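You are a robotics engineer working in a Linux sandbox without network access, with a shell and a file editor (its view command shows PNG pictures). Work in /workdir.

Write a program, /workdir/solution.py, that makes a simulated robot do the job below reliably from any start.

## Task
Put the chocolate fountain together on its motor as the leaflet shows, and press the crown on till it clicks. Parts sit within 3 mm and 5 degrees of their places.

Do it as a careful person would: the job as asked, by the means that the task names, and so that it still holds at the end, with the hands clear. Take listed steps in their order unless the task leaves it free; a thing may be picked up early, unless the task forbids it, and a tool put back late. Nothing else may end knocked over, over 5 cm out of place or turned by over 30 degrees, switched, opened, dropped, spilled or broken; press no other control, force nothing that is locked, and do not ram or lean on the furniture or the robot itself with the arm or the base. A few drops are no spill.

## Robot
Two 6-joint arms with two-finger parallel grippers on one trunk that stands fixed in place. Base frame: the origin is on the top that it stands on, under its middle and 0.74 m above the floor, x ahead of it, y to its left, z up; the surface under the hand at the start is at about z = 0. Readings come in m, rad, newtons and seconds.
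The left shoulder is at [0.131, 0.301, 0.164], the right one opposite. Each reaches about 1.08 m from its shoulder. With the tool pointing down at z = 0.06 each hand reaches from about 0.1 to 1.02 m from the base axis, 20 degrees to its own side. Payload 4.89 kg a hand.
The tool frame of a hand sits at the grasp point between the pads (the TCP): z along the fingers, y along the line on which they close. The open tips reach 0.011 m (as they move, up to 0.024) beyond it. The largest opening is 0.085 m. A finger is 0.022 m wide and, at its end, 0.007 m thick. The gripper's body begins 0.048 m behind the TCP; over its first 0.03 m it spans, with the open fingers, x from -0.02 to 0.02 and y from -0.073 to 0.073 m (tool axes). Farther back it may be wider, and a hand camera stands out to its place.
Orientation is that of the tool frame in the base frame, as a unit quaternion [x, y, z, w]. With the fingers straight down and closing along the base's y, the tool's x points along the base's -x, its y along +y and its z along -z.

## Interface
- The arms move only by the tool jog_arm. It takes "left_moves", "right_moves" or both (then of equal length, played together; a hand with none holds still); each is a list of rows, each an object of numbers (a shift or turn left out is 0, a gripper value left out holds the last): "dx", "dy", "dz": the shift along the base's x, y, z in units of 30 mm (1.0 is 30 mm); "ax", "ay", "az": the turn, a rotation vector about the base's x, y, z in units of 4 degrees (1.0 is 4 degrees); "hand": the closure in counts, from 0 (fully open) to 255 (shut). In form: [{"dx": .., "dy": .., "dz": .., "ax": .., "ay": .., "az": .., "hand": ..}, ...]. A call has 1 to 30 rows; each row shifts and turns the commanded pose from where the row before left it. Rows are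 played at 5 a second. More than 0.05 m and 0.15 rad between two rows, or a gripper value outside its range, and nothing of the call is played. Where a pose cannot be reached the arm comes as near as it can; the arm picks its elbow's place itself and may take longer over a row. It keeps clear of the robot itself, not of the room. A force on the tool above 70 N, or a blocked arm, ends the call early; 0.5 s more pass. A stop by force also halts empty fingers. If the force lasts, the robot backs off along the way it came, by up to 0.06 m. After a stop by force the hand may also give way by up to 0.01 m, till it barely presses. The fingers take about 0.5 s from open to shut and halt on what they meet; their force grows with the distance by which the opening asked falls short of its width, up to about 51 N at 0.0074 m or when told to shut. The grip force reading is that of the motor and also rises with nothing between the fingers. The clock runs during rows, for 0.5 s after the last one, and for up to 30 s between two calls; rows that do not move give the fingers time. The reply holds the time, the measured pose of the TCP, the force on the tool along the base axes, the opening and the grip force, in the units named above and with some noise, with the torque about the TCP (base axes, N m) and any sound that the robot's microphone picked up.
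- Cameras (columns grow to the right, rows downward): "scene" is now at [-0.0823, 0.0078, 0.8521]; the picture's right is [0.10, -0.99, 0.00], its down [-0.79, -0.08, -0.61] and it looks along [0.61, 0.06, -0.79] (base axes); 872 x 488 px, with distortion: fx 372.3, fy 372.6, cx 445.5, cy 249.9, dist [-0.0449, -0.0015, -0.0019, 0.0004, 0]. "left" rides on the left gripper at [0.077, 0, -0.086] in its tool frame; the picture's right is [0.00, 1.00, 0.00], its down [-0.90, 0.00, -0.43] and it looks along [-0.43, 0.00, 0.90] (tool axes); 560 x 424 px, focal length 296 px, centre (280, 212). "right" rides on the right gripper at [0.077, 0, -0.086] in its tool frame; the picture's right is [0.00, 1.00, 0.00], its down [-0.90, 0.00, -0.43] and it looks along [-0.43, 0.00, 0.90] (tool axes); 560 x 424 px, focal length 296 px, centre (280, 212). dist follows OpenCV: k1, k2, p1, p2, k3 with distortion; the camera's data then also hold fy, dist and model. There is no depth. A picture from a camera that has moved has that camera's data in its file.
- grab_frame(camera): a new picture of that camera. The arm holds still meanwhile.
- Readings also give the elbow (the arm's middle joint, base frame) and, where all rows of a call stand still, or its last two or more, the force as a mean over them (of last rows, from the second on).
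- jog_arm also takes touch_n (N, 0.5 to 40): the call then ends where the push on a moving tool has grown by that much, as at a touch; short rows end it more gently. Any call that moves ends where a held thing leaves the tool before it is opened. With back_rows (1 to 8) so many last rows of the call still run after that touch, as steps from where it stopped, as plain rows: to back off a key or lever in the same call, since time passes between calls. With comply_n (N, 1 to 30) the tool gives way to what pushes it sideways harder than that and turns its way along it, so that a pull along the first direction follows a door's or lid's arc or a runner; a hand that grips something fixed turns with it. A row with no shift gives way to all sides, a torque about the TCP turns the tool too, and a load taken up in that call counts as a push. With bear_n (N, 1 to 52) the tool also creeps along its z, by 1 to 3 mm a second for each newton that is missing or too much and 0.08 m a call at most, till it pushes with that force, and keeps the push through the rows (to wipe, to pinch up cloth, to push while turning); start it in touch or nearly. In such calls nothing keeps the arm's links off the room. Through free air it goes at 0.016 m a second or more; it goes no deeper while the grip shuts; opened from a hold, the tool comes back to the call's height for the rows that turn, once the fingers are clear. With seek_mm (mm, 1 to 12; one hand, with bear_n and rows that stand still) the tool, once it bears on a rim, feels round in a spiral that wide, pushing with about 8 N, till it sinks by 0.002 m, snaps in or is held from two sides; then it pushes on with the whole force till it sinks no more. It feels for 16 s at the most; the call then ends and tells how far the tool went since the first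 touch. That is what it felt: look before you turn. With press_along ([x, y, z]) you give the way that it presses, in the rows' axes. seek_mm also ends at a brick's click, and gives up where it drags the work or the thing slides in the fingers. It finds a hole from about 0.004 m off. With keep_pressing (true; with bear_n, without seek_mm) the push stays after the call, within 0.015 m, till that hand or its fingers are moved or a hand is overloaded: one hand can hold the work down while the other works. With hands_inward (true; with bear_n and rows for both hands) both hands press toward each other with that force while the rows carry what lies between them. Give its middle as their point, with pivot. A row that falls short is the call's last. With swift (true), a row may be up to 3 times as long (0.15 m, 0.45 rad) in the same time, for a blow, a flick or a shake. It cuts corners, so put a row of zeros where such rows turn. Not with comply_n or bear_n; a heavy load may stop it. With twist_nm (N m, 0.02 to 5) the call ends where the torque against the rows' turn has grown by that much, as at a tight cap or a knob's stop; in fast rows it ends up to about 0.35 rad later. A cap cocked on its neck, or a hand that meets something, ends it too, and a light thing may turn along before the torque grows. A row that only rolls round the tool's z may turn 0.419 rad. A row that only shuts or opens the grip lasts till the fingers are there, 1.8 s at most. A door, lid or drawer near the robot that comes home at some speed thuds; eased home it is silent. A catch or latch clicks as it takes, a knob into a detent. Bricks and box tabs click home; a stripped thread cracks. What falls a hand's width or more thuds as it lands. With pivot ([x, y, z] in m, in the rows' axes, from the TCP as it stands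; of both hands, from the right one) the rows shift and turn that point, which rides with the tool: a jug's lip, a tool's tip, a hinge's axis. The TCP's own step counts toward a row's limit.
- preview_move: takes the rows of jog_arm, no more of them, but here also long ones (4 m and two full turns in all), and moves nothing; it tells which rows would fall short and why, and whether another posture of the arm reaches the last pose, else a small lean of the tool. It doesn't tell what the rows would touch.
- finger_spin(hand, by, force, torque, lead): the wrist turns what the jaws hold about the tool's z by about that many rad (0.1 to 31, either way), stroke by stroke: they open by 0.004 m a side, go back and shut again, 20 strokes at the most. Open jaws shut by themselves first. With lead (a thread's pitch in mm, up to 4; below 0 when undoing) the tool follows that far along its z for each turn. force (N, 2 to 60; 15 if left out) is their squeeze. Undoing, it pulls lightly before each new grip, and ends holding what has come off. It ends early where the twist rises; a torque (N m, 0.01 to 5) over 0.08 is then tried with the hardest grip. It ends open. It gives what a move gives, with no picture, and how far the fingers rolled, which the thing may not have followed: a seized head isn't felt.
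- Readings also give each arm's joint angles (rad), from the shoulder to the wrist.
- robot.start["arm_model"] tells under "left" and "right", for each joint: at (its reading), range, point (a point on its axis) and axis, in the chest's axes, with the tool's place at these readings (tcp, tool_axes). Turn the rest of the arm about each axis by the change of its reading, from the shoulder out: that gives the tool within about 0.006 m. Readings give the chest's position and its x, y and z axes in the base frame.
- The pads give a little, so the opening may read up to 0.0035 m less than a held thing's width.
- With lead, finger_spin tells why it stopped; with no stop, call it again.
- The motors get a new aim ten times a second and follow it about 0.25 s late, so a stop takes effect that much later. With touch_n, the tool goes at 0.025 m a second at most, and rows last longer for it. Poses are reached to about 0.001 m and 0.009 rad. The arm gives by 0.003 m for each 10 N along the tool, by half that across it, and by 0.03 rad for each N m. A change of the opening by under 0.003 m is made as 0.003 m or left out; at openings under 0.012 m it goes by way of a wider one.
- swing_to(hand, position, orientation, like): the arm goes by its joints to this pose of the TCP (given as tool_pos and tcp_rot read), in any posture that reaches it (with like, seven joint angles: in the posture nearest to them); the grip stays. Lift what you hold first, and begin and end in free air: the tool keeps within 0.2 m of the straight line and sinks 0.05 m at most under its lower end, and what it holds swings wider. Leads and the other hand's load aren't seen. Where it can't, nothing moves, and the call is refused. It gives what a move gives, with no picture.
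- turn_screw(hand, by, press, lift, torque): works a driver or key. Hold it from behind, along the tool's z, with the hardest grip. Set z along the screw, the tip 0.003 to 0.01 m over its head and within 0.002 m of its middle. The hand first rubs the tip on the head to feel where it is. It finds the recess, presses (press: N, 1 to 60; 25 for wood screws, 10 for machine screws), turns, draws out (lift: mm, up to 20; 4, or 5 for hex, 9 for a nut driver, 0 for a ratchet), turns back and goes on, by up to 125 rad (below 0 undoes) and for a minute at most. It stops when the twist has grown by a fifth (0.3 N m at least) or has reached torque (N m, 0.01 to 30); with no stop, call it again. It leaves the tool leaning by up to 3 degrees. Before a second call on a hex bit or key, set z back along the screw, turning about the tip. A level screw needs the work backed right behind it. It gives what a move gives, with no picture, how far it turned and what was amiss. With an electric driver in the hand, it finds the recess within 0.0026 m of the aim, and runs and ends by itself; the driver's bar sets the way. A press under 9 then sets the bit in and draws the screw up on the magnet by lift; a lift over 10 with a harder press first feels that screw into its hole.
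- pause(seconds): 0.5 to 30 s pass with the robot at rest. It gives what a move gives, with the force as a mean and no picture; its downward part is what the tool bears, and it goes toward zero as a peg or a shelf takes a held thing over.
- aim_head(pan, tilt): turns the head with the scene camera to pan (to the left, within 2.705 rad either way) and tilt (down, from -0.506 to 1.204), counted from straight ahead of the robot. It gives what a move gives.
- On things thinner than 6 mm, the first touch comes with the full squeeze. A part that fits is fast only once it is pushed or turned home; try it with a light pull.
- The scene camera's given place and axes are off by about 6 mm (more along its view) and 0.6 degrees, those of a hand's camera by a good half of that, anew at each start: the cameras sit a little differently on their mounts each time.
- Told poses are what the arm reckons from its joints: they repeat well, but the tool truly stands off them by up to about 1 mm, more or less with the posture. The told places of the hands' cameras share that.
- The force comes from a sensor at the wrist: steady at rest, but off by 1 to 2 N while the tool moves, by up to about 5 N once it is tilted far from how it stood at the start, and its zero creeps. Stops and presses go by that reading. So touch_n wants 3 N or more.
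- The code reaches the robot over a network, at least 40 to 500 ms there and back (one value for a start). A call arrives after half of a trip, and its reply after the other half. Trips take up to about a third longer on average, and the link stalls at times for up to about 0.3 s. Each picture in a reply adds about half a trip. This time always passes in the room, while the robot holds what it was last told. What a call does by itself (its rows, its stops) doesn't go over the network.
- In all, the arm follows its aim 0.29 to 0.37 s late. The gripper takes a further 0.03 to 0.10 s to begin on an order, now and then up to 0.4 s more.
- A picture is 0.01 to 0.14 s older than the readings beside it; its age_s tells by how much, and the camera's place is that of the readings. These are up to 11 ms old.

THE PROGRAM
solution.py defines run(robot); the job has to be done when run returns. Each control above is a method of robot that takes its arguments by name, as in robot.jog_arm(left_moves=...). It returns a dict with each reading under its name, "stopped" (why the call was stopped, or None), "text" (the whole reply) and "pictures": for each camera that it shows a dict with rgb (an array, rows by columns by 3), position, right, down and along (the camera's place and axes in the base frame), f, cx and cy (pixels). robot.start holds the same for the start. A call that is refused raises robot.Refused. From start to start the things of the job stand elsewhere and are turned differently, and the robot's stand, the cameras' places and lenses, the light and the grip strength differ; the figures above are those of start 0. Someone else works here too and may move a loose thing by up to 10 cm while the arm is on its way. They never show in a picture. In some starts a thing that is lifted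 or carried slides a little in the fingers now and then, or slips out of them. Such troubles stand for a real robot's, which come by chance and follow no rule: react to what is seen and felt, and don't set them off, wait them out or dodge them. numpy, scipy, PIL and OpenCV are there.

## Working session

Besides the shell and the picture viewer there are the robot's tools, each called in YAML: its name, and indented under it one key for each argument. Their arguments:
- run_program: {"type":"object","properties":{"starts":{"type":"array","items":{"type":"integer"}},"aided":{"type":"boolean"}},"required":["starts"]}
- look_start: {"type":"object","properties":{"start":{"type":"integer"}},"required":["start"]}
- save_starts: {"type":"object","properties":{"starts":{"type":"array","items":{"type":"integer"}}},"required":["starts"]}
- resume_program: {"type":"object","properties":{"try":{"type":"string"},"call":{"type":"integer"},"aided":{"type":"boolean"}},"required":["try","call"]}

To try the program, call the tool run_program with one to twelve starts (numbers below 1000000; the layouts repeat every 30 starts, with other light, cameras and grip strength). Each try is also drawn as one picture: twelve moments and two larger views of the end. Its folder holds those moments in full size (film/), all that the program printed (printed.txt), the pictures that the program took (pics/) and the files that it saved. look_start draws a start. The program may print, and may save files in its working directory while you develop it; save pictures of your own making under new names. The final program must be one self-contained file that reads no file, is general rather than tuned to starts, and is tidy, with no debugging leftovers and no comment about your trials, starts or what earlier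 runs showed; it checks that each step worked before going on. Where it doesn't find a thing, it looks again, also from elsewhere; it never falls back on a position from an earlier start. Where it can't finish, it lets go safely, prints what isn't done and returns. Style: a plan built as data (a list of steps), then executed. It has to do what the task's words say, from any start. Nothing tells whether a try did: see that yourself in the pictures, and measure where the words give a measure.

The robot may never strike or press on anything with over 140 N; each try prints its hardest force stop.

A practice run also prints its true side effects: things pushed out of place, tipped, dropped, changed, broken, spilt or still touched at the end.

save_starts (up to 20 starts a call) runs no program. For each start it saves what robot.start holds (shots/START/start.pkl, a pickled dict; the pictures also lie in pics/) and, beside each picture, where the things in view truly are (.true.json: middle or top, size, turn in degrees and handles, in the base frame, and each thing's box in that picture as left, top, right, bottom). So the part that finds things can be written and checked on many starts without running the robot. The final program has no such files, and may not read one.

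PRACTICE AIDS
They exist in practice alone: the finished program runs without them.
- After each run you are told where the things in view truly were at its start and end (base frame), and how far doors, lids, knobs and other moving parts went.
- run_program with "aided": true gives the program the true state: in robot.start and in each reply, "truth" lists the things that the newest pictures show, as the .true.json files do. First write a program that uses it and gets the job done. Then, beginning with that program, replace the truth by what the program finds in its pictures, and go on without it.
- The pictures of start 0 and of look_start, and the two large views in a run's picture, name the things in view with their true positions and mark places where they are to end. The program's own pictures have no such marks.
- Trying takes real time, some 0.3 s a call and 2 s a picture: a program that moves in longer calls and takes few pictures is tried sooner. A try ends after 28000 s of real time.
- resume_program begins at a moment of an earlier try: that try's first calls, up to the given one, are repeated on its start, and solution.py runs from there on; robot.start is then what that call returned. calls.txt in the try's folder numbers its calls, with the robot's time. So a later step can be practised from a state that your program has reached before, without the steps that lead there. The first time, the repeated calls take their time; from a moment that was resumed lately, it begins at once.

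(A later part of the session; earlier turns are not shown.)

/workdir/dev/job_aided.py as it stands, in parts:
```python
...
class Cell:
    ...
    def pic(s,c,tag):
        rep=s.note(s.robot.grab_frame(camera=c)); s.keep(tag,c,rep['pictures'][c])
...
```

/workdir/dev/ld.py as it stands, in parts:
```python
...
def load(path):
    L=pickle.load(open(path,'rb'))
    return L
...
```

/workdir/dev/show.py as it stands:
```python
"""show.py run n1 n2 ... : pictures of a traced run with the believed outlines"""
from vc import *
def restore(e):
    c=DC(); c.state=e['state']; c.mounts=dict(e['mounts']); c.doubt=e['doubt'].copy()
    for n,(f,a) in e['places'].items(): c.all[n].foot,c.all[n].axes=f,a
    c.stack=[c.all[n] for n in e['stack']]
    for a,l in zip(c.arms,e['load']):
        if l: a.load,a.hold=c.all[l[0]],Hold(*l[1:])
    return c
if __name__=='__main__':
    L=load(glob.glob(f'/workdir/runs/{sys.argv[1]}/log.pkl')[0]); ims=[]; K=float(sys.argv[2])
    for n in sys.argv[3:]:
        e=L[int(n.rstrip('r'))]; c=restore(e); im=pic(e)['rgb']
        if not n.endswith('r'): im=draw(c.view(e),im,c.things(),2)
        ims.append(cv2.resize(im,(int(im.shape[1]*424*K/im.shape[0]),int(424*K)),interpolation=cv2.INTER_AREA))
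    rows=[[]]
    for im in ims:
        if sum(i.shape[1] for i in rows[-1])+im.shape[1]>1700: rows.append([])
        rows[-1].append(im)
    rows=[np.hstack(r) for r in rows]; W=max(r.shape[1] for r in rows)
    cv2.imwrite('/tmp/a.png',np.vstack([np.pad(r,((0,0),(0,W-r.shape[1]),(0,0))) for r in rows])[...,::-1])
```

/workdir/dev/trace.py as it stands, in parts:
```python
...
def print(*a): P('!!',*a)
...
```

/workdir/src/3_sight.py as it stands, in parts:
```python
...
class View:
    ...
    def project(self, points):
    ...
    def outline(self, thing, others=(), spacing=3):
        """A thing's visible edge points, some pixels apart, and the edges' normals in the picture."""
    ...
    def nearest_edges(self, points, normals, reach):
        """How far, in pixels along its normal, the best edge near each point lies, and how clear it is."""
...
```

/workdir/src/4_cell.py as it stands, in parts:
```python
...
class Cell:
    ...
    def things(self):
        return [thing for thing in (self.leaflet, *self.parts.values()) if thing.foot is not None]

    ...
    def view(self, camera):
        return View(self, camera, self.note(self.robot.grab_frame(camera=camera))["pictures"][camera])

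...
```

```bash
cd /workdir && cut -c1-150 runs/017_start68/trace.txt | head -120; cd dev && python show.py 017_start68 1 21 26 35 40
```

```text
    0 == find all things cpu 0
   25   fit v0 motor 0.73/2377 err [ 0.1  0.5 -0. ] tilt 0.0/0 0.73 0.72 0.66 0.57
   25   fit v0 basin 0.74/1868 err [0.2 0.3 0.1] tilt 0.0/0 0.74 0.42 0.19 0.19
   25   fit v0 basin+ 0.73/4253 err [0.2 0.3 0.1] tilt 0.0/0 
   25   fit v0 stand 0.75/338 err [-0.4  0.6  0. ] tilt 0.0/0 0.75 0.32 0.26 0.25
   25   fit v0 stand+ 0.73/4591 err [-0.3  0.7  0.1] tilt 0.0/0 
   25   fit v0 large tier 0.64/966 err [1.7 2.1 0.1] tilt 0.0/0 0.64 0.30 0.23 0.20
   25   fit v0 large tier+ 0.72/5562 err [1.7 1.8 0.1] tilt 0.0/0 
   25   fit v0 medium tier 0.65/618 err [1.8 1.2 0. ] tilt 0.0/0 0.65 0.32 0.24 0.23
   25   fit v0 large tier+ 0.71/6183 err [1.7 1.6 0.1] tilt 0.0/0 
   25   fit v0 small tier 0.74/871 err [0.8 1.3 0. ] tilt 0.0/0 0.74 0.29 0.29 0.26
   25   fit v0 large tier+ 0.71/7054 err [1.7 1.5 0. ] tilt 0.0/0 
   25   fit v0 tower 0.70/867 err [0.3 0.  0. ] tilt 0.0/0 0.70 0.32 0.23 0.23
   25   fit v0 tower+ 0.71/7922 err [0.2 0.1 0.1] tilt 0.0/0 
   25   fit v0 crown 0.66/458 err [ 1.4  0.8 -0. ] tilt 0.0/0 0.66 0.66 0.35 0.35
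   25   fit v0 tower+ 0.71/8376 err [0.3 0.1 0.1] tilt 0.1/0 
   25   fit v0 auger 0.52/376 err [-0.8  1.5  0. ] tilt 0.0/0 0.52
   25   fit v0 tower+ 0.70/8714 err [0.4 0.1 0.2] tilt 0.1/0 
   25   fit v0 leaflet 0.82/801 err [-1.   1.6  0.5] tilt 0.1/0 0.82 0.51 0.48 0.46
   25   fit v0 basin+ 0.71/9529 err [ 0.6  1.2 -0.1] tilt 0.1/0 
   25 == put the basin on the motor cpu 55
   65   fit v7 motor 0.72/835 err [ 1.1  0.5 -0.4] tilt 0.0/0 
   65   grasp right basin [-10.   -0.1 -15. ] axis [ -0.    0.1 100. ]
   67   fit v8 basin 0.79/966 err [ 0.8  0.5 -0.1] tilt 0.1/0 
   70   fit v9 basin 0.79/1116 err [ 0.8  0.3 -0.2] tilt 0.1/0 
   72   fit v10 basin 0.76/1029 err [ 0.6  0.3 -0.1] tilt 0.1/0 
   82   fit v12 leaflet 0.80/365 err [0.5 2.  2. ] tilt 0.2/0 
   82   fit v11 basin 0.80/1003 err [ 0.7 -0.1 -0.2] tilt 0.3/0 0.80 0.80
   82   fit v11 motor 0.60/167 err [ 1.6  0.2 -0.3] tilt 0.0/0 
   89   fit v13 basin 0.80/1004 err [ 1.   0.7 -0.1] tilt 0.2/0 0.80 0.80
   98   touch [ 0.1 -0.2  2.6] [ 0.5  0.2 -1.6]
   99   fit v14 basin 0.81/1010 err [ 0.6 -0.1 -0.5] tilt 1.6/2 0.81 0.81
  108   touch [ 0.3 -0.2  3.1] [ 0.8 -0.2 -1.8]
  109   fit v15 basin 0.81/1008 err [ 1.   0.  -0.4] tilt 1.0/1 0.81 0.81
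  120   touch [0.4 0.6 3.8] [ 1.3  0.2 -1.9]
  121   fit v16 basin 0.81/1010 err [0.8 0.8 0.2] tilt 0.2/0 0.81 0.81
  129   touch [1.2 0.1 9.7] [ 0.2 -0.8 -2.1]
  130   fit v17 basin 0.81/1012 err [0.7 0.4 0.1] tilt 0.2/0 0.81 0.81
  135   touch [0.3 1.2 9.4] [ 0.6 -0.4 -1.5]
  136   fit v18 basin 0.81/1011 err [ 1.1  0.3 -0.4] tilt 0.4/0 0.81 0.81
  144   touch [-1.2  0.1  0.5] [ 0.6 -0.1 -1.4]
  147   fit v19 basin+ 0.79/1205 err [ 0.8  0.5 -0.4] tilt 0.0/0 
  147   fit v19 basin 0.81/970 err [ 0.8  0.5 -0.4] tilt 0.0/0 
  147 == put the tower on the basin cpu 62
  157   fit v21 basin+ 0.27/563 err [ 0.8  0.5 -0.4] tilt 0.0/0 
  157 !! Trouble in the step 'put the tower on the basin': the motor is not where it was
  157 == find all things cpu 62
  180   fit v22 basin+ 0.77/2524 err [ 0.5  0.6 -0.2] tilt 0.0/0 
  180 == put the basin on the motor cpu 63
  180 == put the tower on the basin cpu 63
  186   fit v26 basin+ 0.37/566 err [ 0.9  0.7 -0.1] tilt 0.0/0 
  186   grasp left tower [-30.    0.1 -25.1] axis [ -0.1  -0.1 100. ]
  188   fit v27 tower 0.63/382 err [1.6 0.3 0.1] tilt 0.1/0 
  192   fit v28 tower 0.60/464 err [ 1.6  0.2 -0.1] tilt 0.1/0 
  194   fit v29 tower 0.63/556 err [ 1.7  0.3 -0.1] tilt 0.1/0 
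  204   fit v31 leaflet 0.80/365 err [0.2 1.4 2.2] tilt 0.2/0 
  204   fit v30 tower 0.64/490 err [ 1.6 -0.2 -0.8] tilt 0.3/1 0.64 0.64
  204   fit v30 basin+ 0.57/802 err [ 0.5  0.4 -0.1] tilt 0.0/0 
  208   fit v32 tower 0.60/492 err [ 1.2  0.1 -0. ] tilt 0.2/0 0.60 0.45
  208   fit v32 basin+ 0.45/517 err [ 0.5  0.4 -0. ] tilt 0.0/0 
  218   touch [ 0.4  0.1 -0.1] [-1.3  0.2  1.5]
  221   fit v33 tower+ 0.54/1329 err [ 2.   0.6 -0.1] tilt 0.0/0 
  221   fit v33 tower 0.54/361 err [ 2.1  0.5 -0.1] tilt 0.0/0 
  221 == put the auger on the tower cpu 67
  227   fit v35 tower+ 0.23/311 err [ 2.1  0.5 -0.1] tilt 0.0/0 
  227 !! Trouble in the step 'put the auger on the tower': the motor is not where it was
  227 == find all things cpu 67
  250   fit v36 tower+ 0.75/3286 err [ 1.   0.7 -0.1] tilt 0.0/0 
  250 == put the basin on the motor cpu 68
  250 == put the tower on the basin cpu 68
  250 == put the auger on the tower cpu 68
  258   fit v40 tower+ 0.30/320 err [ 1.   0.7 -0.1] tilt 0.0/0 
  258 !! Trouble in the step 'put the auger on the tower': the motor is not where it was
  258 == find all things cpu 68
  282   fit v41 tower+ 0.75/3295 err [1.  0.8 0. ] tilt 0.0/0 
  282 == put the basin on the motor cpu 69
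  282 == put the tower on the basin cpu 69
  282 == put the auger on the tower cpu 69
  290   fit v45 tower+ 0.28/298 err [1.  0.8 0. ] tilt 0.0/0 
  290 !! Trouble in the step 'put the auger on the tower': the motor is not where it was
  290 == find all things cpu 69
  314   fit v46 tower+ 0.75/3280 err [0.9 0.8 0.1] tilt 0.0/0 
  314 == put the basin on the motor cpu 70
  314 !! Trouble in the step 'put the basin on the motor': the basin cannot be got at
  314 == put the basin on the motor cpu 70
  314 !! Trouble in the step 'put the basin on the motor': the basin cannot be got at
  314 == put the basin on the motor cpu 70
  314 !! Trouble in the step 'put the basin on the motor': the basin cannot be got at
  314 == put the basin on the motor cpu 70
  314 !! Trouble in the step 'put the basin on the motor': the basin cannot be got at
  314 == put the basin on the motor cpu 70
  314 !! Trouble in the step 'put the basin on the motor': the basin cannot be got at
  314 == put the basin on the motor cpu 71
  314 !! Trouble in the step 'put the basin on the motor': the basin cannot be got at
  314 == put the basin on the motor cpu 71
  314 !! Trouble in the step 'put the basin on the motor': the basin cannot be got at
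  314 == put the basin on the motor cpu 71
  314 !! Trouble in the step 'put the basin on the motor': the basin cannot be got at
  314 == put the basin on the motor cpu 71
  314 !! Trouble in the step 'put the basin on the motor': the basin cannot be got at
  314 == put the basin on the motor cpu 71
  314 !! Trouble in the step 'put the basin on the motor': the basin cannot be got at
  314 !! Not done: put the basin on the motor; put the tower on the basin; put the auger on the tower; put the large tier on the tower; put the medium
  314 END cpu 71 50 pictures
```

View /tmp/a.png

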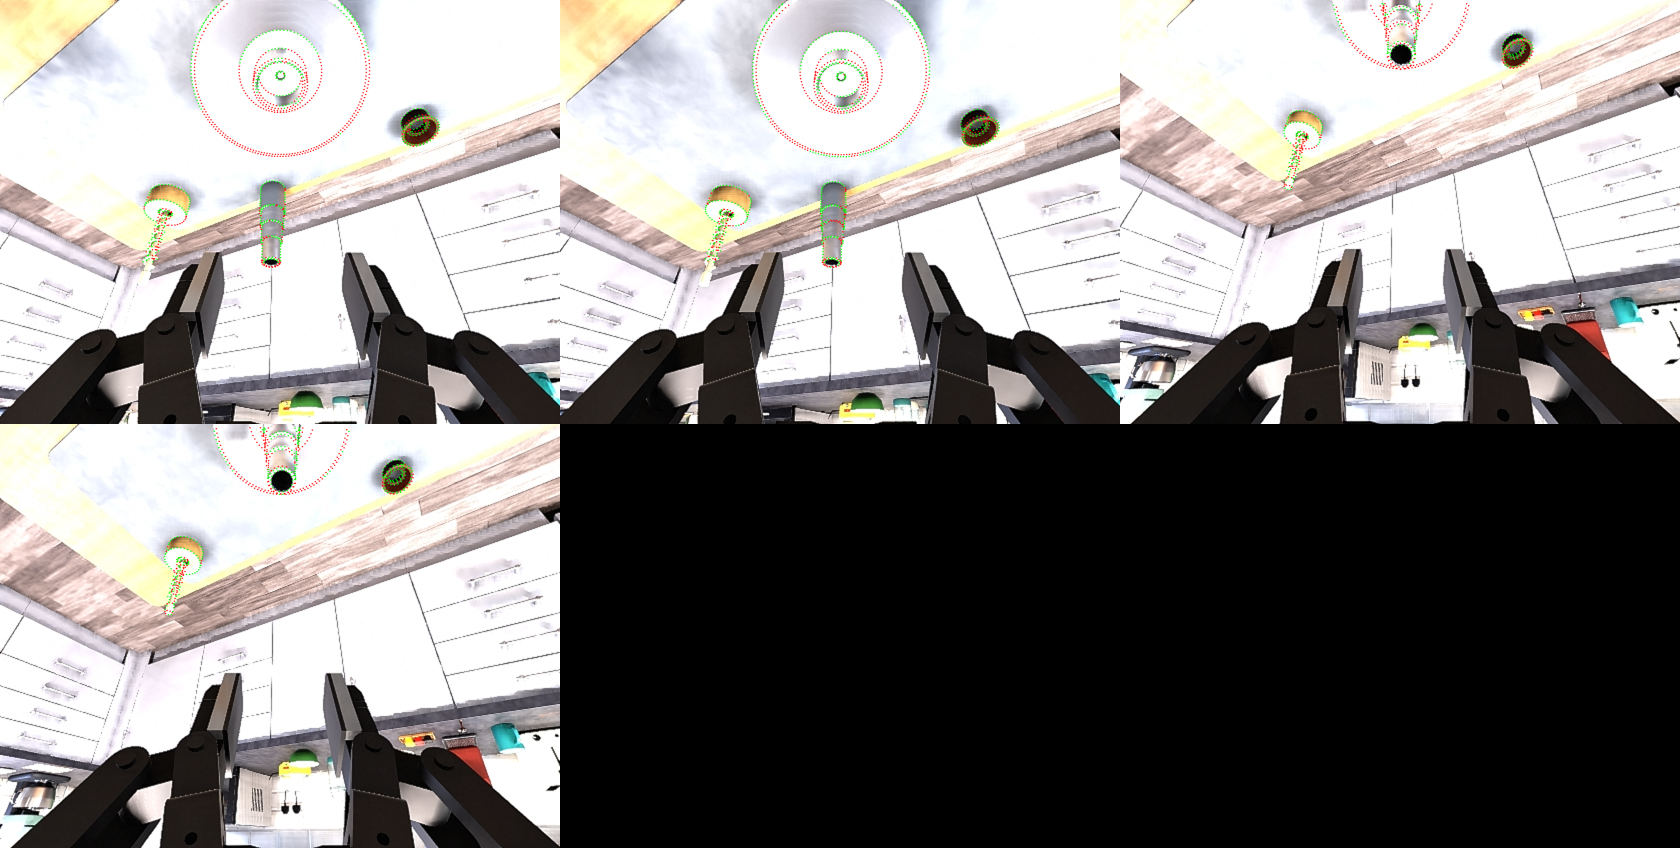

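```bash
cd /workdir/dev && cat > t20.py <<'E'
from show import *
L=load('/workdir/runs/017_start68/log.pkl')
for n in (21,26,30,32,33,35,40,45):
    e=L[n]; c=restore(e); v=c.view(e); rgb=pic(e)['rgb']
    out=[]
    for thr in (254,250,245):
        sat=cv2.erode(np.uint8(rgb.min(2)>=thr),np.ones((3,3)))
        M=[];S=[]
        for t in c.stack:
            P,N=v.outline(t,c.things())
            if not len(P): continue
            M.append(v.nearest_edges(P,N,.8)[1]); q=np.int32(v.project(P)+.5); S.append(sat[q[:,1],q[:,0]])
        M=np.concatenate(M);S=np.concatenate(S)>0
        out.append(f'thr{thr} sat {S.mean():.2f} all {M.mean():.2f} unsat {M[~S].mean():.2f} sat {M[S].mean() if S.any() else 0:.2f}')
    print(n,e['cam'],rgb.max((0,1)),f'{v.grain:.2f}',out)
for n in (22,36,41,46,49):
    e=L[n]; print(n,{k:(f*1e3,a[:,2]*100) for k,(f,a) in e['places'].items() if k in('motor','basin','tower')})
for n in (26,40,45):
    e=L[n]; print(n,{k:(f*1e3,a[:,2]*100) for k,(f,a) in e['places'].items() if k in('motor','basin','tower')})
E
python t20.py
```

```text
21 left [255 255 255] 0.11 ['thr254 sat 0.41 all 0.26 unsat 0.42 sat 0.02', 'thr250 sat 0.63 all 0.26 unsat 0.66 sat 0.02', 'thr245 sat 0.64 all 0.26 unsat 0.67 sat 0.02']
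26 left [255 255 255] 0.11 ['thr254 sat 0.36 all 0.32 unsat 0.49 sat 0.03', 'thr250 sat 0.50 all 0.32 unsat 0.61 sat 0.03', 'thr245 sat 0.54 all 0.32 unsat 0.65 sat 0.04']
30 left [255 255 255] 0.12 ['thr254 sat 0.25 all 0.50 unsat 0.66 sat 0.02', 'thr250 sat 0.33 all 0.50 unsat 0.73 sat 0.02', 'thr245 sat 0.34 all 0.50 unsat 0.74 sat 0.03']
32 left [255 255 255] 0.12 ['thr254 sat 0.26 all 0.32 unsat 0.41 sat 0.05', 'thr250 sat 0.41 all 0.32 unsat 0.50 sat 0.05', 'thr245 sat 0.44 all 0.32 unsat 0.52 sat 0.06']
33 left [255 255 255] 0.11 ['thr254 sat 0.32 all 0.42 unsat 0.61 sat 0.02', 'thr250 sat 0.44 all 0.42 unsat 0.73 sat 0.03', 'thr245 sat 0.45 all 0.42 unsat 0.75 sat 0.03']
35 left [255 255 255] 0.11 ['thr254 sat 0.44 all 0.22 unsat 0.36 sat 0.02', 'thr250 sat 0.60 all 0.22 unsat 0.50 sat 0.03', 'thr245 sat 0.62 all 0.22 unsat 0.51 sat 0.03']
40 left [255 255 255] 0.12 ['thr254 sat 0.31 all 0.30 unsat 0.41 sat 0.05', 'thr250 sat 0.53 all 0.30 unsat 0.58 sat 0.05', 'thr245 sat 0.56 all 0.30 unsat 0.60 sat 0.06']
45 left [255 255 255] 0.12 ['thr254 sat 0.29 all 0.28 unsat 0.39 sat 0.02', 'thr250 sat 0.48 all 0.28 unsat 0.50 sat 0.04', 'thr245 sat 0.54 all 0.28 unsat 0.54 sat 0.06']
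22 {'tower': (array([ 693.58, -149.55,    8.18]), array([ -0.15,  -0.06, 100.  ]))}
36 {}
41 {}
46 {}
49 {}
26 {'motor': (array([493.39, -19.34,   8.06]), array([  0.03,  -0.01, 100.  ])), 'basin': (array([491.54, -18.42,  63.78]), array([ -0.07,  -0.06, 100.  ])), 'tower': (array([ 693.56, -149.57,    8.18]), array([ -0.14,  -0.06, 100.  ]))}
40 {'motor': (array([493.86, -19.15,   7.92]), array([  0.02,  -0.  , 100.  ])), 'basin': (array([491.37, -18.51,  63.73]), array([ -0.05,  -0.03, 100.  ])), 'tower': (array([491.02, -18.25,  77.93]), array([ -0.02,  -0.03, 100.  ]))}
45 {'motor': (array([493.98, -19.11,   7.96]), array([  0.02,  -0.01, 100.  ])), 'basin': (array([491.33, -18.43,  63.77]), array([ -0.05,  -0.03, 100.  ])), 'tower': (array([490.95, -18.12,  78.02]), array([ -0.  ,  -0.06, 100.  ]))}
```

```bash
cd /workdir/dev && cat > t21.py <<'E'
import glob,re,numpy as np
np.set_printoptions(precision=1,suppress=True)
def E(l): return np.array([float(x) for x in re.search(r'err \[(.*?)\]',l)[1].split()])
R=[]
for d in sorted(glob.glob('/workdir/runs/01[5-7]_*/trace.txt')):
    L=open(d).read().split('== put the basin')[1].splitlines()
    m=[E(l) for l in L if re.search(r'fit v\d+ motor ',l)]; b=[E(l) for l in L if re.search(r'fit v\d+ basin .* \d\.\d\d \d\.\d\d$',l)]
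    t=[l.split('touch')[1].split(']')[0] for l in L if 'touch' in l]
    if len(m)>1 and len(b)>1:
        print(d[14:26],(m[0]-b[1])[:2],(m[1]-b[1])[:2],t); R.append([(m[0]-b[1])[:2],(m[1]-b[1])[:2]])
R=np.array(R); print(np.sqrt((R**2).sum(-1).mean(0))*10)
E
python t21.py; grep -n "touch" /workdir/runs/017_start88/trace.txt | head -30; sed -n '/put the auger/,+16p' /workdir/runs/017_start88/trace.txt | head -24 | cut -c1-130
```

```text
015_start44/ [0.2 0. ] [0.2 0.1] [' [-0.4 -0.3 -0.2', ' [ 0.1 -0.5  0.2', ' [ 0.9  0.4 -0.1', ' [-0.3 -0.  -0.4', ' [ 0.2  0.2 -0.1', ' [0.3 0.6 0.4', ' [ 0.3 -0.3 -0.2', ' [ 0.5 -0.3  5.8']
015_start50/ [ 0.7 -0.4] [ 0.6 -0.1] [' [-0.5 -0.1  0. ', ' [0.6 0.3 0. ', ' [0.5 0.3 1.1', ' [-0.1  0.4 -0.4', ' [ 0.2 -0.1  0.7', ' [-0.  -0.1 -0.3', ' [-0.1 -0.2 -1.1', ' [-0.6  0.3  6.3']
015_start54/ [0.7 0.1] [ 1.1 -0.4] [' [ 0.1 -0.1 -0.2', ' [ 0.8  0.1 -0.1', ' [-0.6  0.3 -0. ', ' [-0.  -0.2 -0.5', ' [0.7 0.  0.1', ' [ 0.5 -0.2  0.3', ' [-0.2 -0.4 -1. ', ' [ 0.3 -0.3  5.1']
016_start71/ [-0.5 -1. ] [-0.3 -0.7] [' [-0.8  0.7  0.1', ' [0.2 0.1 0.1', ' [-0.1 -0.2  1.1', ' [-0.  -0.2 -0.8', ' [-0.1 -0.3 -0.2', ' [-0.3  0.2  0. ', ' [ 0.3 -0.5 -0.6', ' [ 0.4 -0.3  6. ']
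016_start72/ [-0.1 -0.6] [ 0.3 -0.5] [' [-0.4  0.5  0.4', ' [0.4 0.1 0.2', ' [ 0.1 -0.1 -0.6', ' [-0.9 -0.3  0.1', ' [-0.2  0.2  0.1', ' [0.2 0.2 0.4', ' [ 0.3 -0.1 -0.8', ' [0.  0.2 5.9']
016_start73/ [-0.5  0.5] [-0.1  0.6] [' [ 0.4 -0.2  1.1', ' [0.2 0.  0.2', ' [ 1.  -0.1 -0.5', ' [-0.  -0.  -0.4', ' [-0.3  0.4 -0.1', ' [-0.2  0.4  0.2', ' [ 0.5 -0.3 -0.8', ' [ 0.6 -0.2  5. ']
016_start77/ [ 0.3 -0.4] [ 0.8 -0.1] [' [0.3 0.1 0.8', ' [-0.7  0.3 -0.6', ' [0.2 0.3 0.7', ' [ 0.7 -0.2  0.3', ' [ 0.2 -0.2  0.5', ' [ 0.  -0.7  0.5', ' [ 0.3 -0.3  0.5', ' [0.3 0.2 5.3']
016_start78/ [0.4 0.2] [1.  0.3] [' [-0.5 -0.1  1.4', ' [-0.1 -0.6 -1.7', ' [ 0.2 -0.8  0.5', ' [ 0.2  0.2 -0.6', ' [ 0.3 -0.5 -0.1', ' [-0.   0.1  0.7', ' [ 0.3  0.1 -1. ', ' [-0.6  0.5  5.4']
016_start79/ [-1.  -1.9] [-0.6 -1.7] [' [ 0.2 -0.5  3.7', ' [-0.2 -0.2  0.5', ' [0.3 0.2 0.1', ' [-0.3 -0.1 -0.4', ' [-0.2  0.1 -0.9', ' [-0.3 -0.6 -0.3']
016_start82/ [-0.8 -0.2] [-0.1 -0.5] [' [-0.2 -0.4  0.5', ' [0.2 0.6 0.2', ' [0.2 0.8 0.8', ' [-0.5 -0.1 -0.4', ' [-0.5 -0.2  0. ', ' [-0.6 -0.3  0.2', ' [ 0.4 -0.1 -0.9', ' [ 0.2 -0.   6.1']
016_start83/ [-1.2  0.5] [-0.5  0.6] [' [0.3 0.3 2.8', ' [ 0.4 -0.4 -0.1', ' [0.1 0.3 0.3', ' [-0.7  0.1 -0.3', ' [ 0.3 -0.3 -0.1', ' [0.2 0.1 0.5', ' [0.4 0.8 0.4', ' [-0.  -0.5 -0.1', ' [-0.2  0.2  4.6']
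017_start68/ [ 0.1 -0.2] [ 0.6 -0.5] [' [ 0.1 -0.2  2.6', ' [ 0.3 -0.2  3.1', ' [0.4 0.6 3.8', ' [1.2 0.1 9.7', ' [0.3 1.2 9.4', ' [-1.2  0.1  0.5']
017_start79/ [-0.6 -0.9] [-0.3 -0.7] [' [0.2 0.2 0.5', ' [ 0.4 -0.4  0.4', ' [ 0.3  0.1 -0.3', ' [ 0.2 -0.2 -0.8', ' [-0.1  0.2 -0.2', ' [ 0.  -0.4  0.5', ' [ 0.4 -0.7 -1.6', ' [ 0.5 -0.1  5.4']
017_start81/ [0.  0.2] [0.1 0.1] [' [-0.3  0.1 -0.1', ' [ 0.6 -0.1 -0.3', ' [0.2 0.4 0.2', ' [ 0.  -0.2  0.3', ' [-0.2 -0.   0.6', ' [ 0.2 -0.6  0.6', ' [ 0.5  0.4 -0. ', ' [ 0.3 -0.2  4.8']
017_start88/ [-0.1 -0.4] [ 0.  -0.5] [' [-0.  -0.3  0.4', ' [-0.2 -0.3  0.5', ' [2.1 0.5 2.7', ' [-0.1  0.5  2.7', ' [-0.1  0.4  3. ', ' [0.7 0.2 3.1', ' [-0.3  1.   2.9', ' [-1.4  0.   3. ', ' [-0.3 -0.7  3.3', ' [0.8 1.4 2.9', ' [-1.2  1.3  3.1', ' [-0.9 -1.   3. ', ' [ 1.8 -1.2  3.1', ' [  11.1 -369.2  -63.4', ' [0.2 0.1 0.3', ' [-0.2 -0.5 -0.1', ' [-0.8  0.1 -0.1', ' [ 0.2 -0.2  0.6', ' [ 0.2 -0.4 -0.3', ' [-0.2 -0.1  5.1']
017_start89/ [-0.4  0. ] [ 0.2 -0.1] [' [-0.2 -0.5  0.2', ' [-0.3 -0.6  0.2', ' [ 0.5  0.3 -0.5', ' [-0.  -0.8 -0.4', ' [ 0.4 -0.7  0.4', ' [-0.  -0.4  0.5', ' [ 0.1 -0.1 -0.4', ' [ 0.  -0.   4.3']
017_start91/ [-0.1 -0.3] [ 0.6 -0.2] [' [ 0.  -0.3  2.9', ' [ 0.   0.1 -0. ', ' [0.2 0.1 0. ', ' [-0.2  0.5 -0.4', ' [0.1 0.  0.4', ' [-0.4 -0.6  0.4', ' [-0.3  0.1  0.1', ' [-0.  -0.3  0.2', ' [ 0.  -0.2  4.7']
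017_start93/ [ 0.3 -0.3] [ 1.  -0.2] [' [-0.4 -0.   0.5', ' [ 0.3  0.3 -0.2', ' [ 0.1 -0.5 -0.5', ' [ 0.2 -0.5  0.7', ' [-0.  -0.3  0.4', ' [-0.2  0.3 -0. ', ' [ 0.2 -0.2 -0.9', ' [0.2 0.6 5.1']
017_start94/ [-0.2 -0.4] [0.1 0. ] [' [ 0.2 -0.   0.1', ' [ 0.1 -0.1  0.6', ' [ 0.1  0.6 -0.1', ' [ 0.4 -0.2 -0.6', ' [ 0.1 -0.1  0.1', ' [-0.5 -0.2  0.3', ' [ 0.7 -0.1 -0.3', ' [0.6 0.3 5.6']
017_start95/ [ 0.2 -0.5] [ 0.5 -0.4] [' [-0.2 -0.   0.3', ' [ 0.5 -0.   0.1', ' [ 0.8  0.1 -0.5', ' [ 0.3 -0.4  0.1', ' [-0.4 -0.3 -0.1', ' [-0.6  0.4  0.1', ' [-0.  -0.3 -0.8', ' [-0.1  0.1  5.3']
[8.1 7.8]
31:  109   touch [-0.  -0.3  0.4] [ 0.1 -0.1 -2.1]
45:  158   touch [-0.2 -0.3  0.5] [0.5 0.1 1. ]
59:  217   touch [2.1 0.5 2.7] [ 0.9 -0.1  0.7]
62:  241   touch [-0.1  0.5  2.7] [0.8 0.1 0.9]
65:  267   touch [-0.1  0.4  3. ] [ 0.6 -0.1  1.3]
68:  290   touch [0.7 0.2 3.1] [ 0.6 -0.1  1. ]
71:  311   touch [-0.3  1.   2.9] [ 0.3 -0.4  1.1]
74:  335   touch [-1.4  0.   3. ] [ 0.2 -0.2  1.5]
77:  360   touch [-0.3 -0.7  3.3] [ 0.4 -0.1  0.9]
80:  386   touch [0.8 1.4 2.9] [ 0.5 -0.1  0.8]
83:  412   touch [-1.2  1.3  3.1] [ 0.9 -0.2  1.3]
86:  435   touch [-0.9 -1.   3. ] [ 0.6 -0.4  1. ]
89:  457   touch [ 1.8 -1.2  3.1] [ 0.8 -0.1  0.9]
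93:  477   touch [  11.1 -369.2  -63.4] [ 0.3 -0.4  0.8]
107:  568   touch [0.2 0.1 0.3] [ 0.8 -0.5  1.3]
121:  624   touch [-0.2 -0.5 -0.1] [-0.6 -1.3  0.1]
145:  737   touch [-0.8  0.1 -0.1] [-1.2 -1.   0.5]
187:  958   touch [ 0.2 -0.2  0.6] [ 1.5 -0.4  0.1]
201: 1012   touch [ 0.2 -0.4 -0.3] [ 0.4 -0.3  1.6]
206: 1026   touch [-0.2 -0.1  5.1] [ 0.6 -0.7  1.1]
  162 == put the auger on the tower cpu 59
  166   fit v25 tower+ 0.58/280 err [ 1.1 -0.9  0.2] tilt 0.1/0 
  166   grasp left auger [-44.1  -0.1 -30. ] axis [  0.2   0.1 100. ]
  170   fit v26 auger 0.52/260 err [ 0.9 -0.1 -0.1] tilt 0.1/0 
  173   fit v27 auger 0.54/318 err [ 0.7 -0.1 -0.1] tilt 0.1/0 
  176   fit v28 auger 0.54/384 err [ 0.7 -0.2 -0.1] tilt 0.1/0 
  188   fit v30 leaflet 0.79/358 err [1.  1.4 2.9] tilt 0.2/0 
  188   fit v29 auger 0.51/390 err [-0.5 -0.5  3.3] tilt 0.3/0 0.52 0.51
  188   fit v29 tower+ 0.56/647 err [ 1.1 -1.   0.3] tilt 0.1/0 
  196   fit v31 auger 0.55/398 err [-0.6  0.2  2.9] tilt 0.5/1 0.56 0.55
  196   fit v31 tower+ 0.60/256 err [ 1.  -1.   0.3] tilt 0.1/0 
  217   touch [2.1 0.5 2.7] [ 0.9 -0.1  0.7]
  222   fit v32 auger 0.56/399 err [ 0.4 -0.3  2.7] tilt 0.1/0 0.56 0.56
  222   fit v32 tower+ 0.57/247 err [ 0.9 -0.9  0.2] tilt 0.1/0 
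  241   touch [-0.1  0.5  2.7] [0.8 0.1 0.9]
  246   fit v33 auger 0.56/399 err [0.2 0.1 3.3] tilt 0.1/0 0.57 0.56
  246   fit v33 tower+ 0.58/249 err [ 1.2 -0.8  0.2] tilt 0.1/0 
  511 == put the auger on the tower cpu 70
  518   fit v48 tower+ 0.55/291 err [ 1.  -0.1  0.1] tilt 0.2/0 
  518   grasp left auger [-44.9   0.  -30. ] axis [  0.  -0. 100.]
  523   fit v49 auger 0.48/256 err [ 1.2 -1.3 -0. ] tilt 0.0/0 
  527   fit v50 auger 0.49/315 err [ 1.5 -1.5 -0.1] tilt 0.0/0 
  530   fit v51 auger 0.49/389 err [ 1.9 -1.7 -0.2] tilt 0.1/0 
  541   fit v53 leaflet 0.79/358 err [1.  1.4 3.1] tilt 0.2/0 
```

```bash
cd /workdir && grep -h "  fit v" runs/01[5-7]_*/trace.txt | awk '{for(i=1;i<=NF;i++) if($i ~ /^[01]\.[0-9][0-9]\/[0-9]+$/){split($i,a,"/"); print int(a[1]*20)/20}}' | sort -n | uniq -c; grep  "  fit v" runs/01[5-7]_*/trace.txt | grep -E " 0\.([0-3][0-9]|4[0-2])/" | grep -v start68 | cut -c6-110 | sed 's/.trace.txt//' | head -60
```

```text
      3 0.05
      2 0.1
      2 0.15
      1 0.2
      3 0.25
     12 0.3
     10 0.35
     47 0.4
     98 0.45
    171 0.5
    310 0.55
    512 0.6
    514 0.65
    471 0.7
    255 0.75
    143 0.8
     11 0.85
015_start44:  405   fit v64 medium tier 0.41/129 err [ 0.6 -0.1 -0.3] tilt 0.1/0 
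015_start46:   25   fit v0 auger 0.42/225 err [-1.   0.4  0.1] tilt 0.0/0 0.42
015_start46:  141   fit v15 basin 0.12/965 err [-20.5 -15.   -0.4] tilt 0.0/0 
015_start46:  508   fit v77 medium tier 0.40/132 err [ 1.4 -0.9  0.3] tilt 0.0/0 
015_start50:   30   fit v0 auger 0.37/384 err [-0.8 -0.8  0.2] tilt 0.0/0 0.37
015_start50:  164   fit v24 auger 0.37/263 err [-0.2 -0.2  0.1] tilt 0.0/0 
015_start50:  168   fit v25 auger 0.36/323 err [0.3 0.1 0.3] tilt 0.0/0 
015_start50:  171   fit v26 auger 0.41/391 err [0.3 0.3 0.4] tilt 0.1/0 
015_start50:  543   fit v64 small tier 0.42/226 err [ 1.9 -0.1 -0.1] tilt 0.1/0 
015_start50:  543   fit v64 medium tier 0.31/137 err [ 1.3 -0.6 -0.4] tilt 0.0/0 
015_start50:  579   fit v70 small tier 0.42/225 err [ 1.8  0.1 -0.1] tilt 0.1/0 
015_start50:  579   fit v70 medium tier 0.31/136 err [ 1.3 -0.5  0. ] tilt 0.0/0 
015_start50:  615   fit v76 small tier 0.42/225 err [ 1.9  0.3 -0. ] tilt 0.1/0 
015_start50:  615   fit v76 medium tier 0.30/139 err [ 1.4 -0.3 -0.1] tilt 0.0/0 
015_start50:  652   fit v82 small tier 0.41/226 err [ 1.9  0.3 -0.1] tilt 0.1/0 
015_start50:  652   fit v82 medium tier 0.31/135 err [ 1.3 -0.2 -0.2] tilt 0.0/0 
015_start50:  689   fit v88 medium tier 0.30/135 err [ 1.3 -0.1 -0.2] tilt 0.0/0 
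015_start50:  727   fit v94 medium tier 0.29/140 err [ 1.5 -0.1 -0.1] tilt 0.0/0 
015_start50:  766   fit v100 medium tier 0.30/134 err [ 1.4 -0.1 -0.1] tilt 0.0/0 
015_start50:  802   fit v106 small tier 0.42/227 err [2.2 0.6 0.1] tilt 0.2/0 
015_start50:  802   fit v106 medium tier 0.30/135 err [ 1.7 -0.  -0.1] tilt 0.0/0 
015_start54:  271   fit v45 tower+ 0.41/234 err [1.6 1.1 0.1] tilt 0.1/0 
015_start54:  415   fit v64 medium tier 0.33/122 err [ 2.1  0.2 -0.2] tilt 0.0/0 
016_start70:   70   fit v9 basin 0.09/960 err [-4.1 62.6 -0. ] tilt 0.1/0 
016_start71:   25   fit v0 auger 0.39/383 err [-1.9  0.2  0.3] tilt 0.0/0 0.39
016_start75:   71   fit v9 basin 0.08/1028 err [19.8 56.   0.1] tilt 0.1/0 
016_start77:   27   fit v0 auger 0.42/150 err [-0.2 -1.1 -0. ] tilt 0.0/0 0.42
016_start78:   29   fit v0 auger 0.39/164 err [-0.2  1.2  0.1] tilt 0.0/0 0.39
016_start79:  191   fit v25 auger 0.41/272 err [-0.4  0.1  0.2] tilt 0.0/0 
016_start79:  194   fit v26 auger 0.41/328 err [-0.8  0.6  0.1] tilt 0.0/0 
016_start79:  341   fit v46 tower+ 0.40/229 err [0.3 0.6 0.6] tilt 0.1/0 
016_start81:   70   fit v9 basin 0.08/768 err [-61.7   8.9  -0. ] tilt 0.0/0 
016_start81:  562   fit v92 crown 0.32/176 err [-1.5  1.7  0.3] tilt 0.4/8 0.35 0.32
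016_start81:  575   fit v93 crown 0.31/330 err [-2.1  0.8  0.8] tilt 0.5/8 0.31 0.31
016_start82:   28   fit v0 auger 0.42/164 err [-0.5  1.9  0.1] tilt 0.0/0 0.42
016_start83:   25   fit v0 auger 0.42/334 err [-2.2  1.8  0.2] tilt 0.0/0 0.42
017_start79:  173   fit v25 tower+ 0.41/299 err [ 1.1 -0.4  0.1] tilt 0.0/0 
017_start79:  177   fit v26 auger 0.41/265 err [-0.8  0.5  0.1] tilt 0.0/0 
017_start79:  324   fit v49 tower+ 0.40/226 err [-0.1  0.2  0.3] tilt 0.1/0 
017_start88:  868   fit v100 small tier 0.16/360 err [ 5.5 13.2  0.1] tilt 0.0/0 
017_start89:  340   fit v53 small tier 0.35/318 err [-0.5  3.2  0.8] tilt 0.1/11 
017_start89:  343   fit v54 small tier 0.32/395 err [-0.5  3.2  0.8] tilt 0.1/11 
017_start91:  209   fit v33 auger 0.39/50 err [-0.3  0.9 -0.6] tilt 0.1/0 
017_start92:   68   fit v9 basin 0.11/1098 err [-17.7  55.6  -0. ] tilt 0.0/0 
017_start93:  428   fit v64 crown 0.18/433 err [-6.2 10.1 -0.3] tilt 0.0/0 
017_start94:   29   fit v0 auger 0.42/320 err [-0.5  0.6  0.3] tilt 0.1/0 0.42
017_start94:  173   fit v26 auger 0.40/262 err [-0.5 -0.1  0.3] tilt 0.1/0 
```

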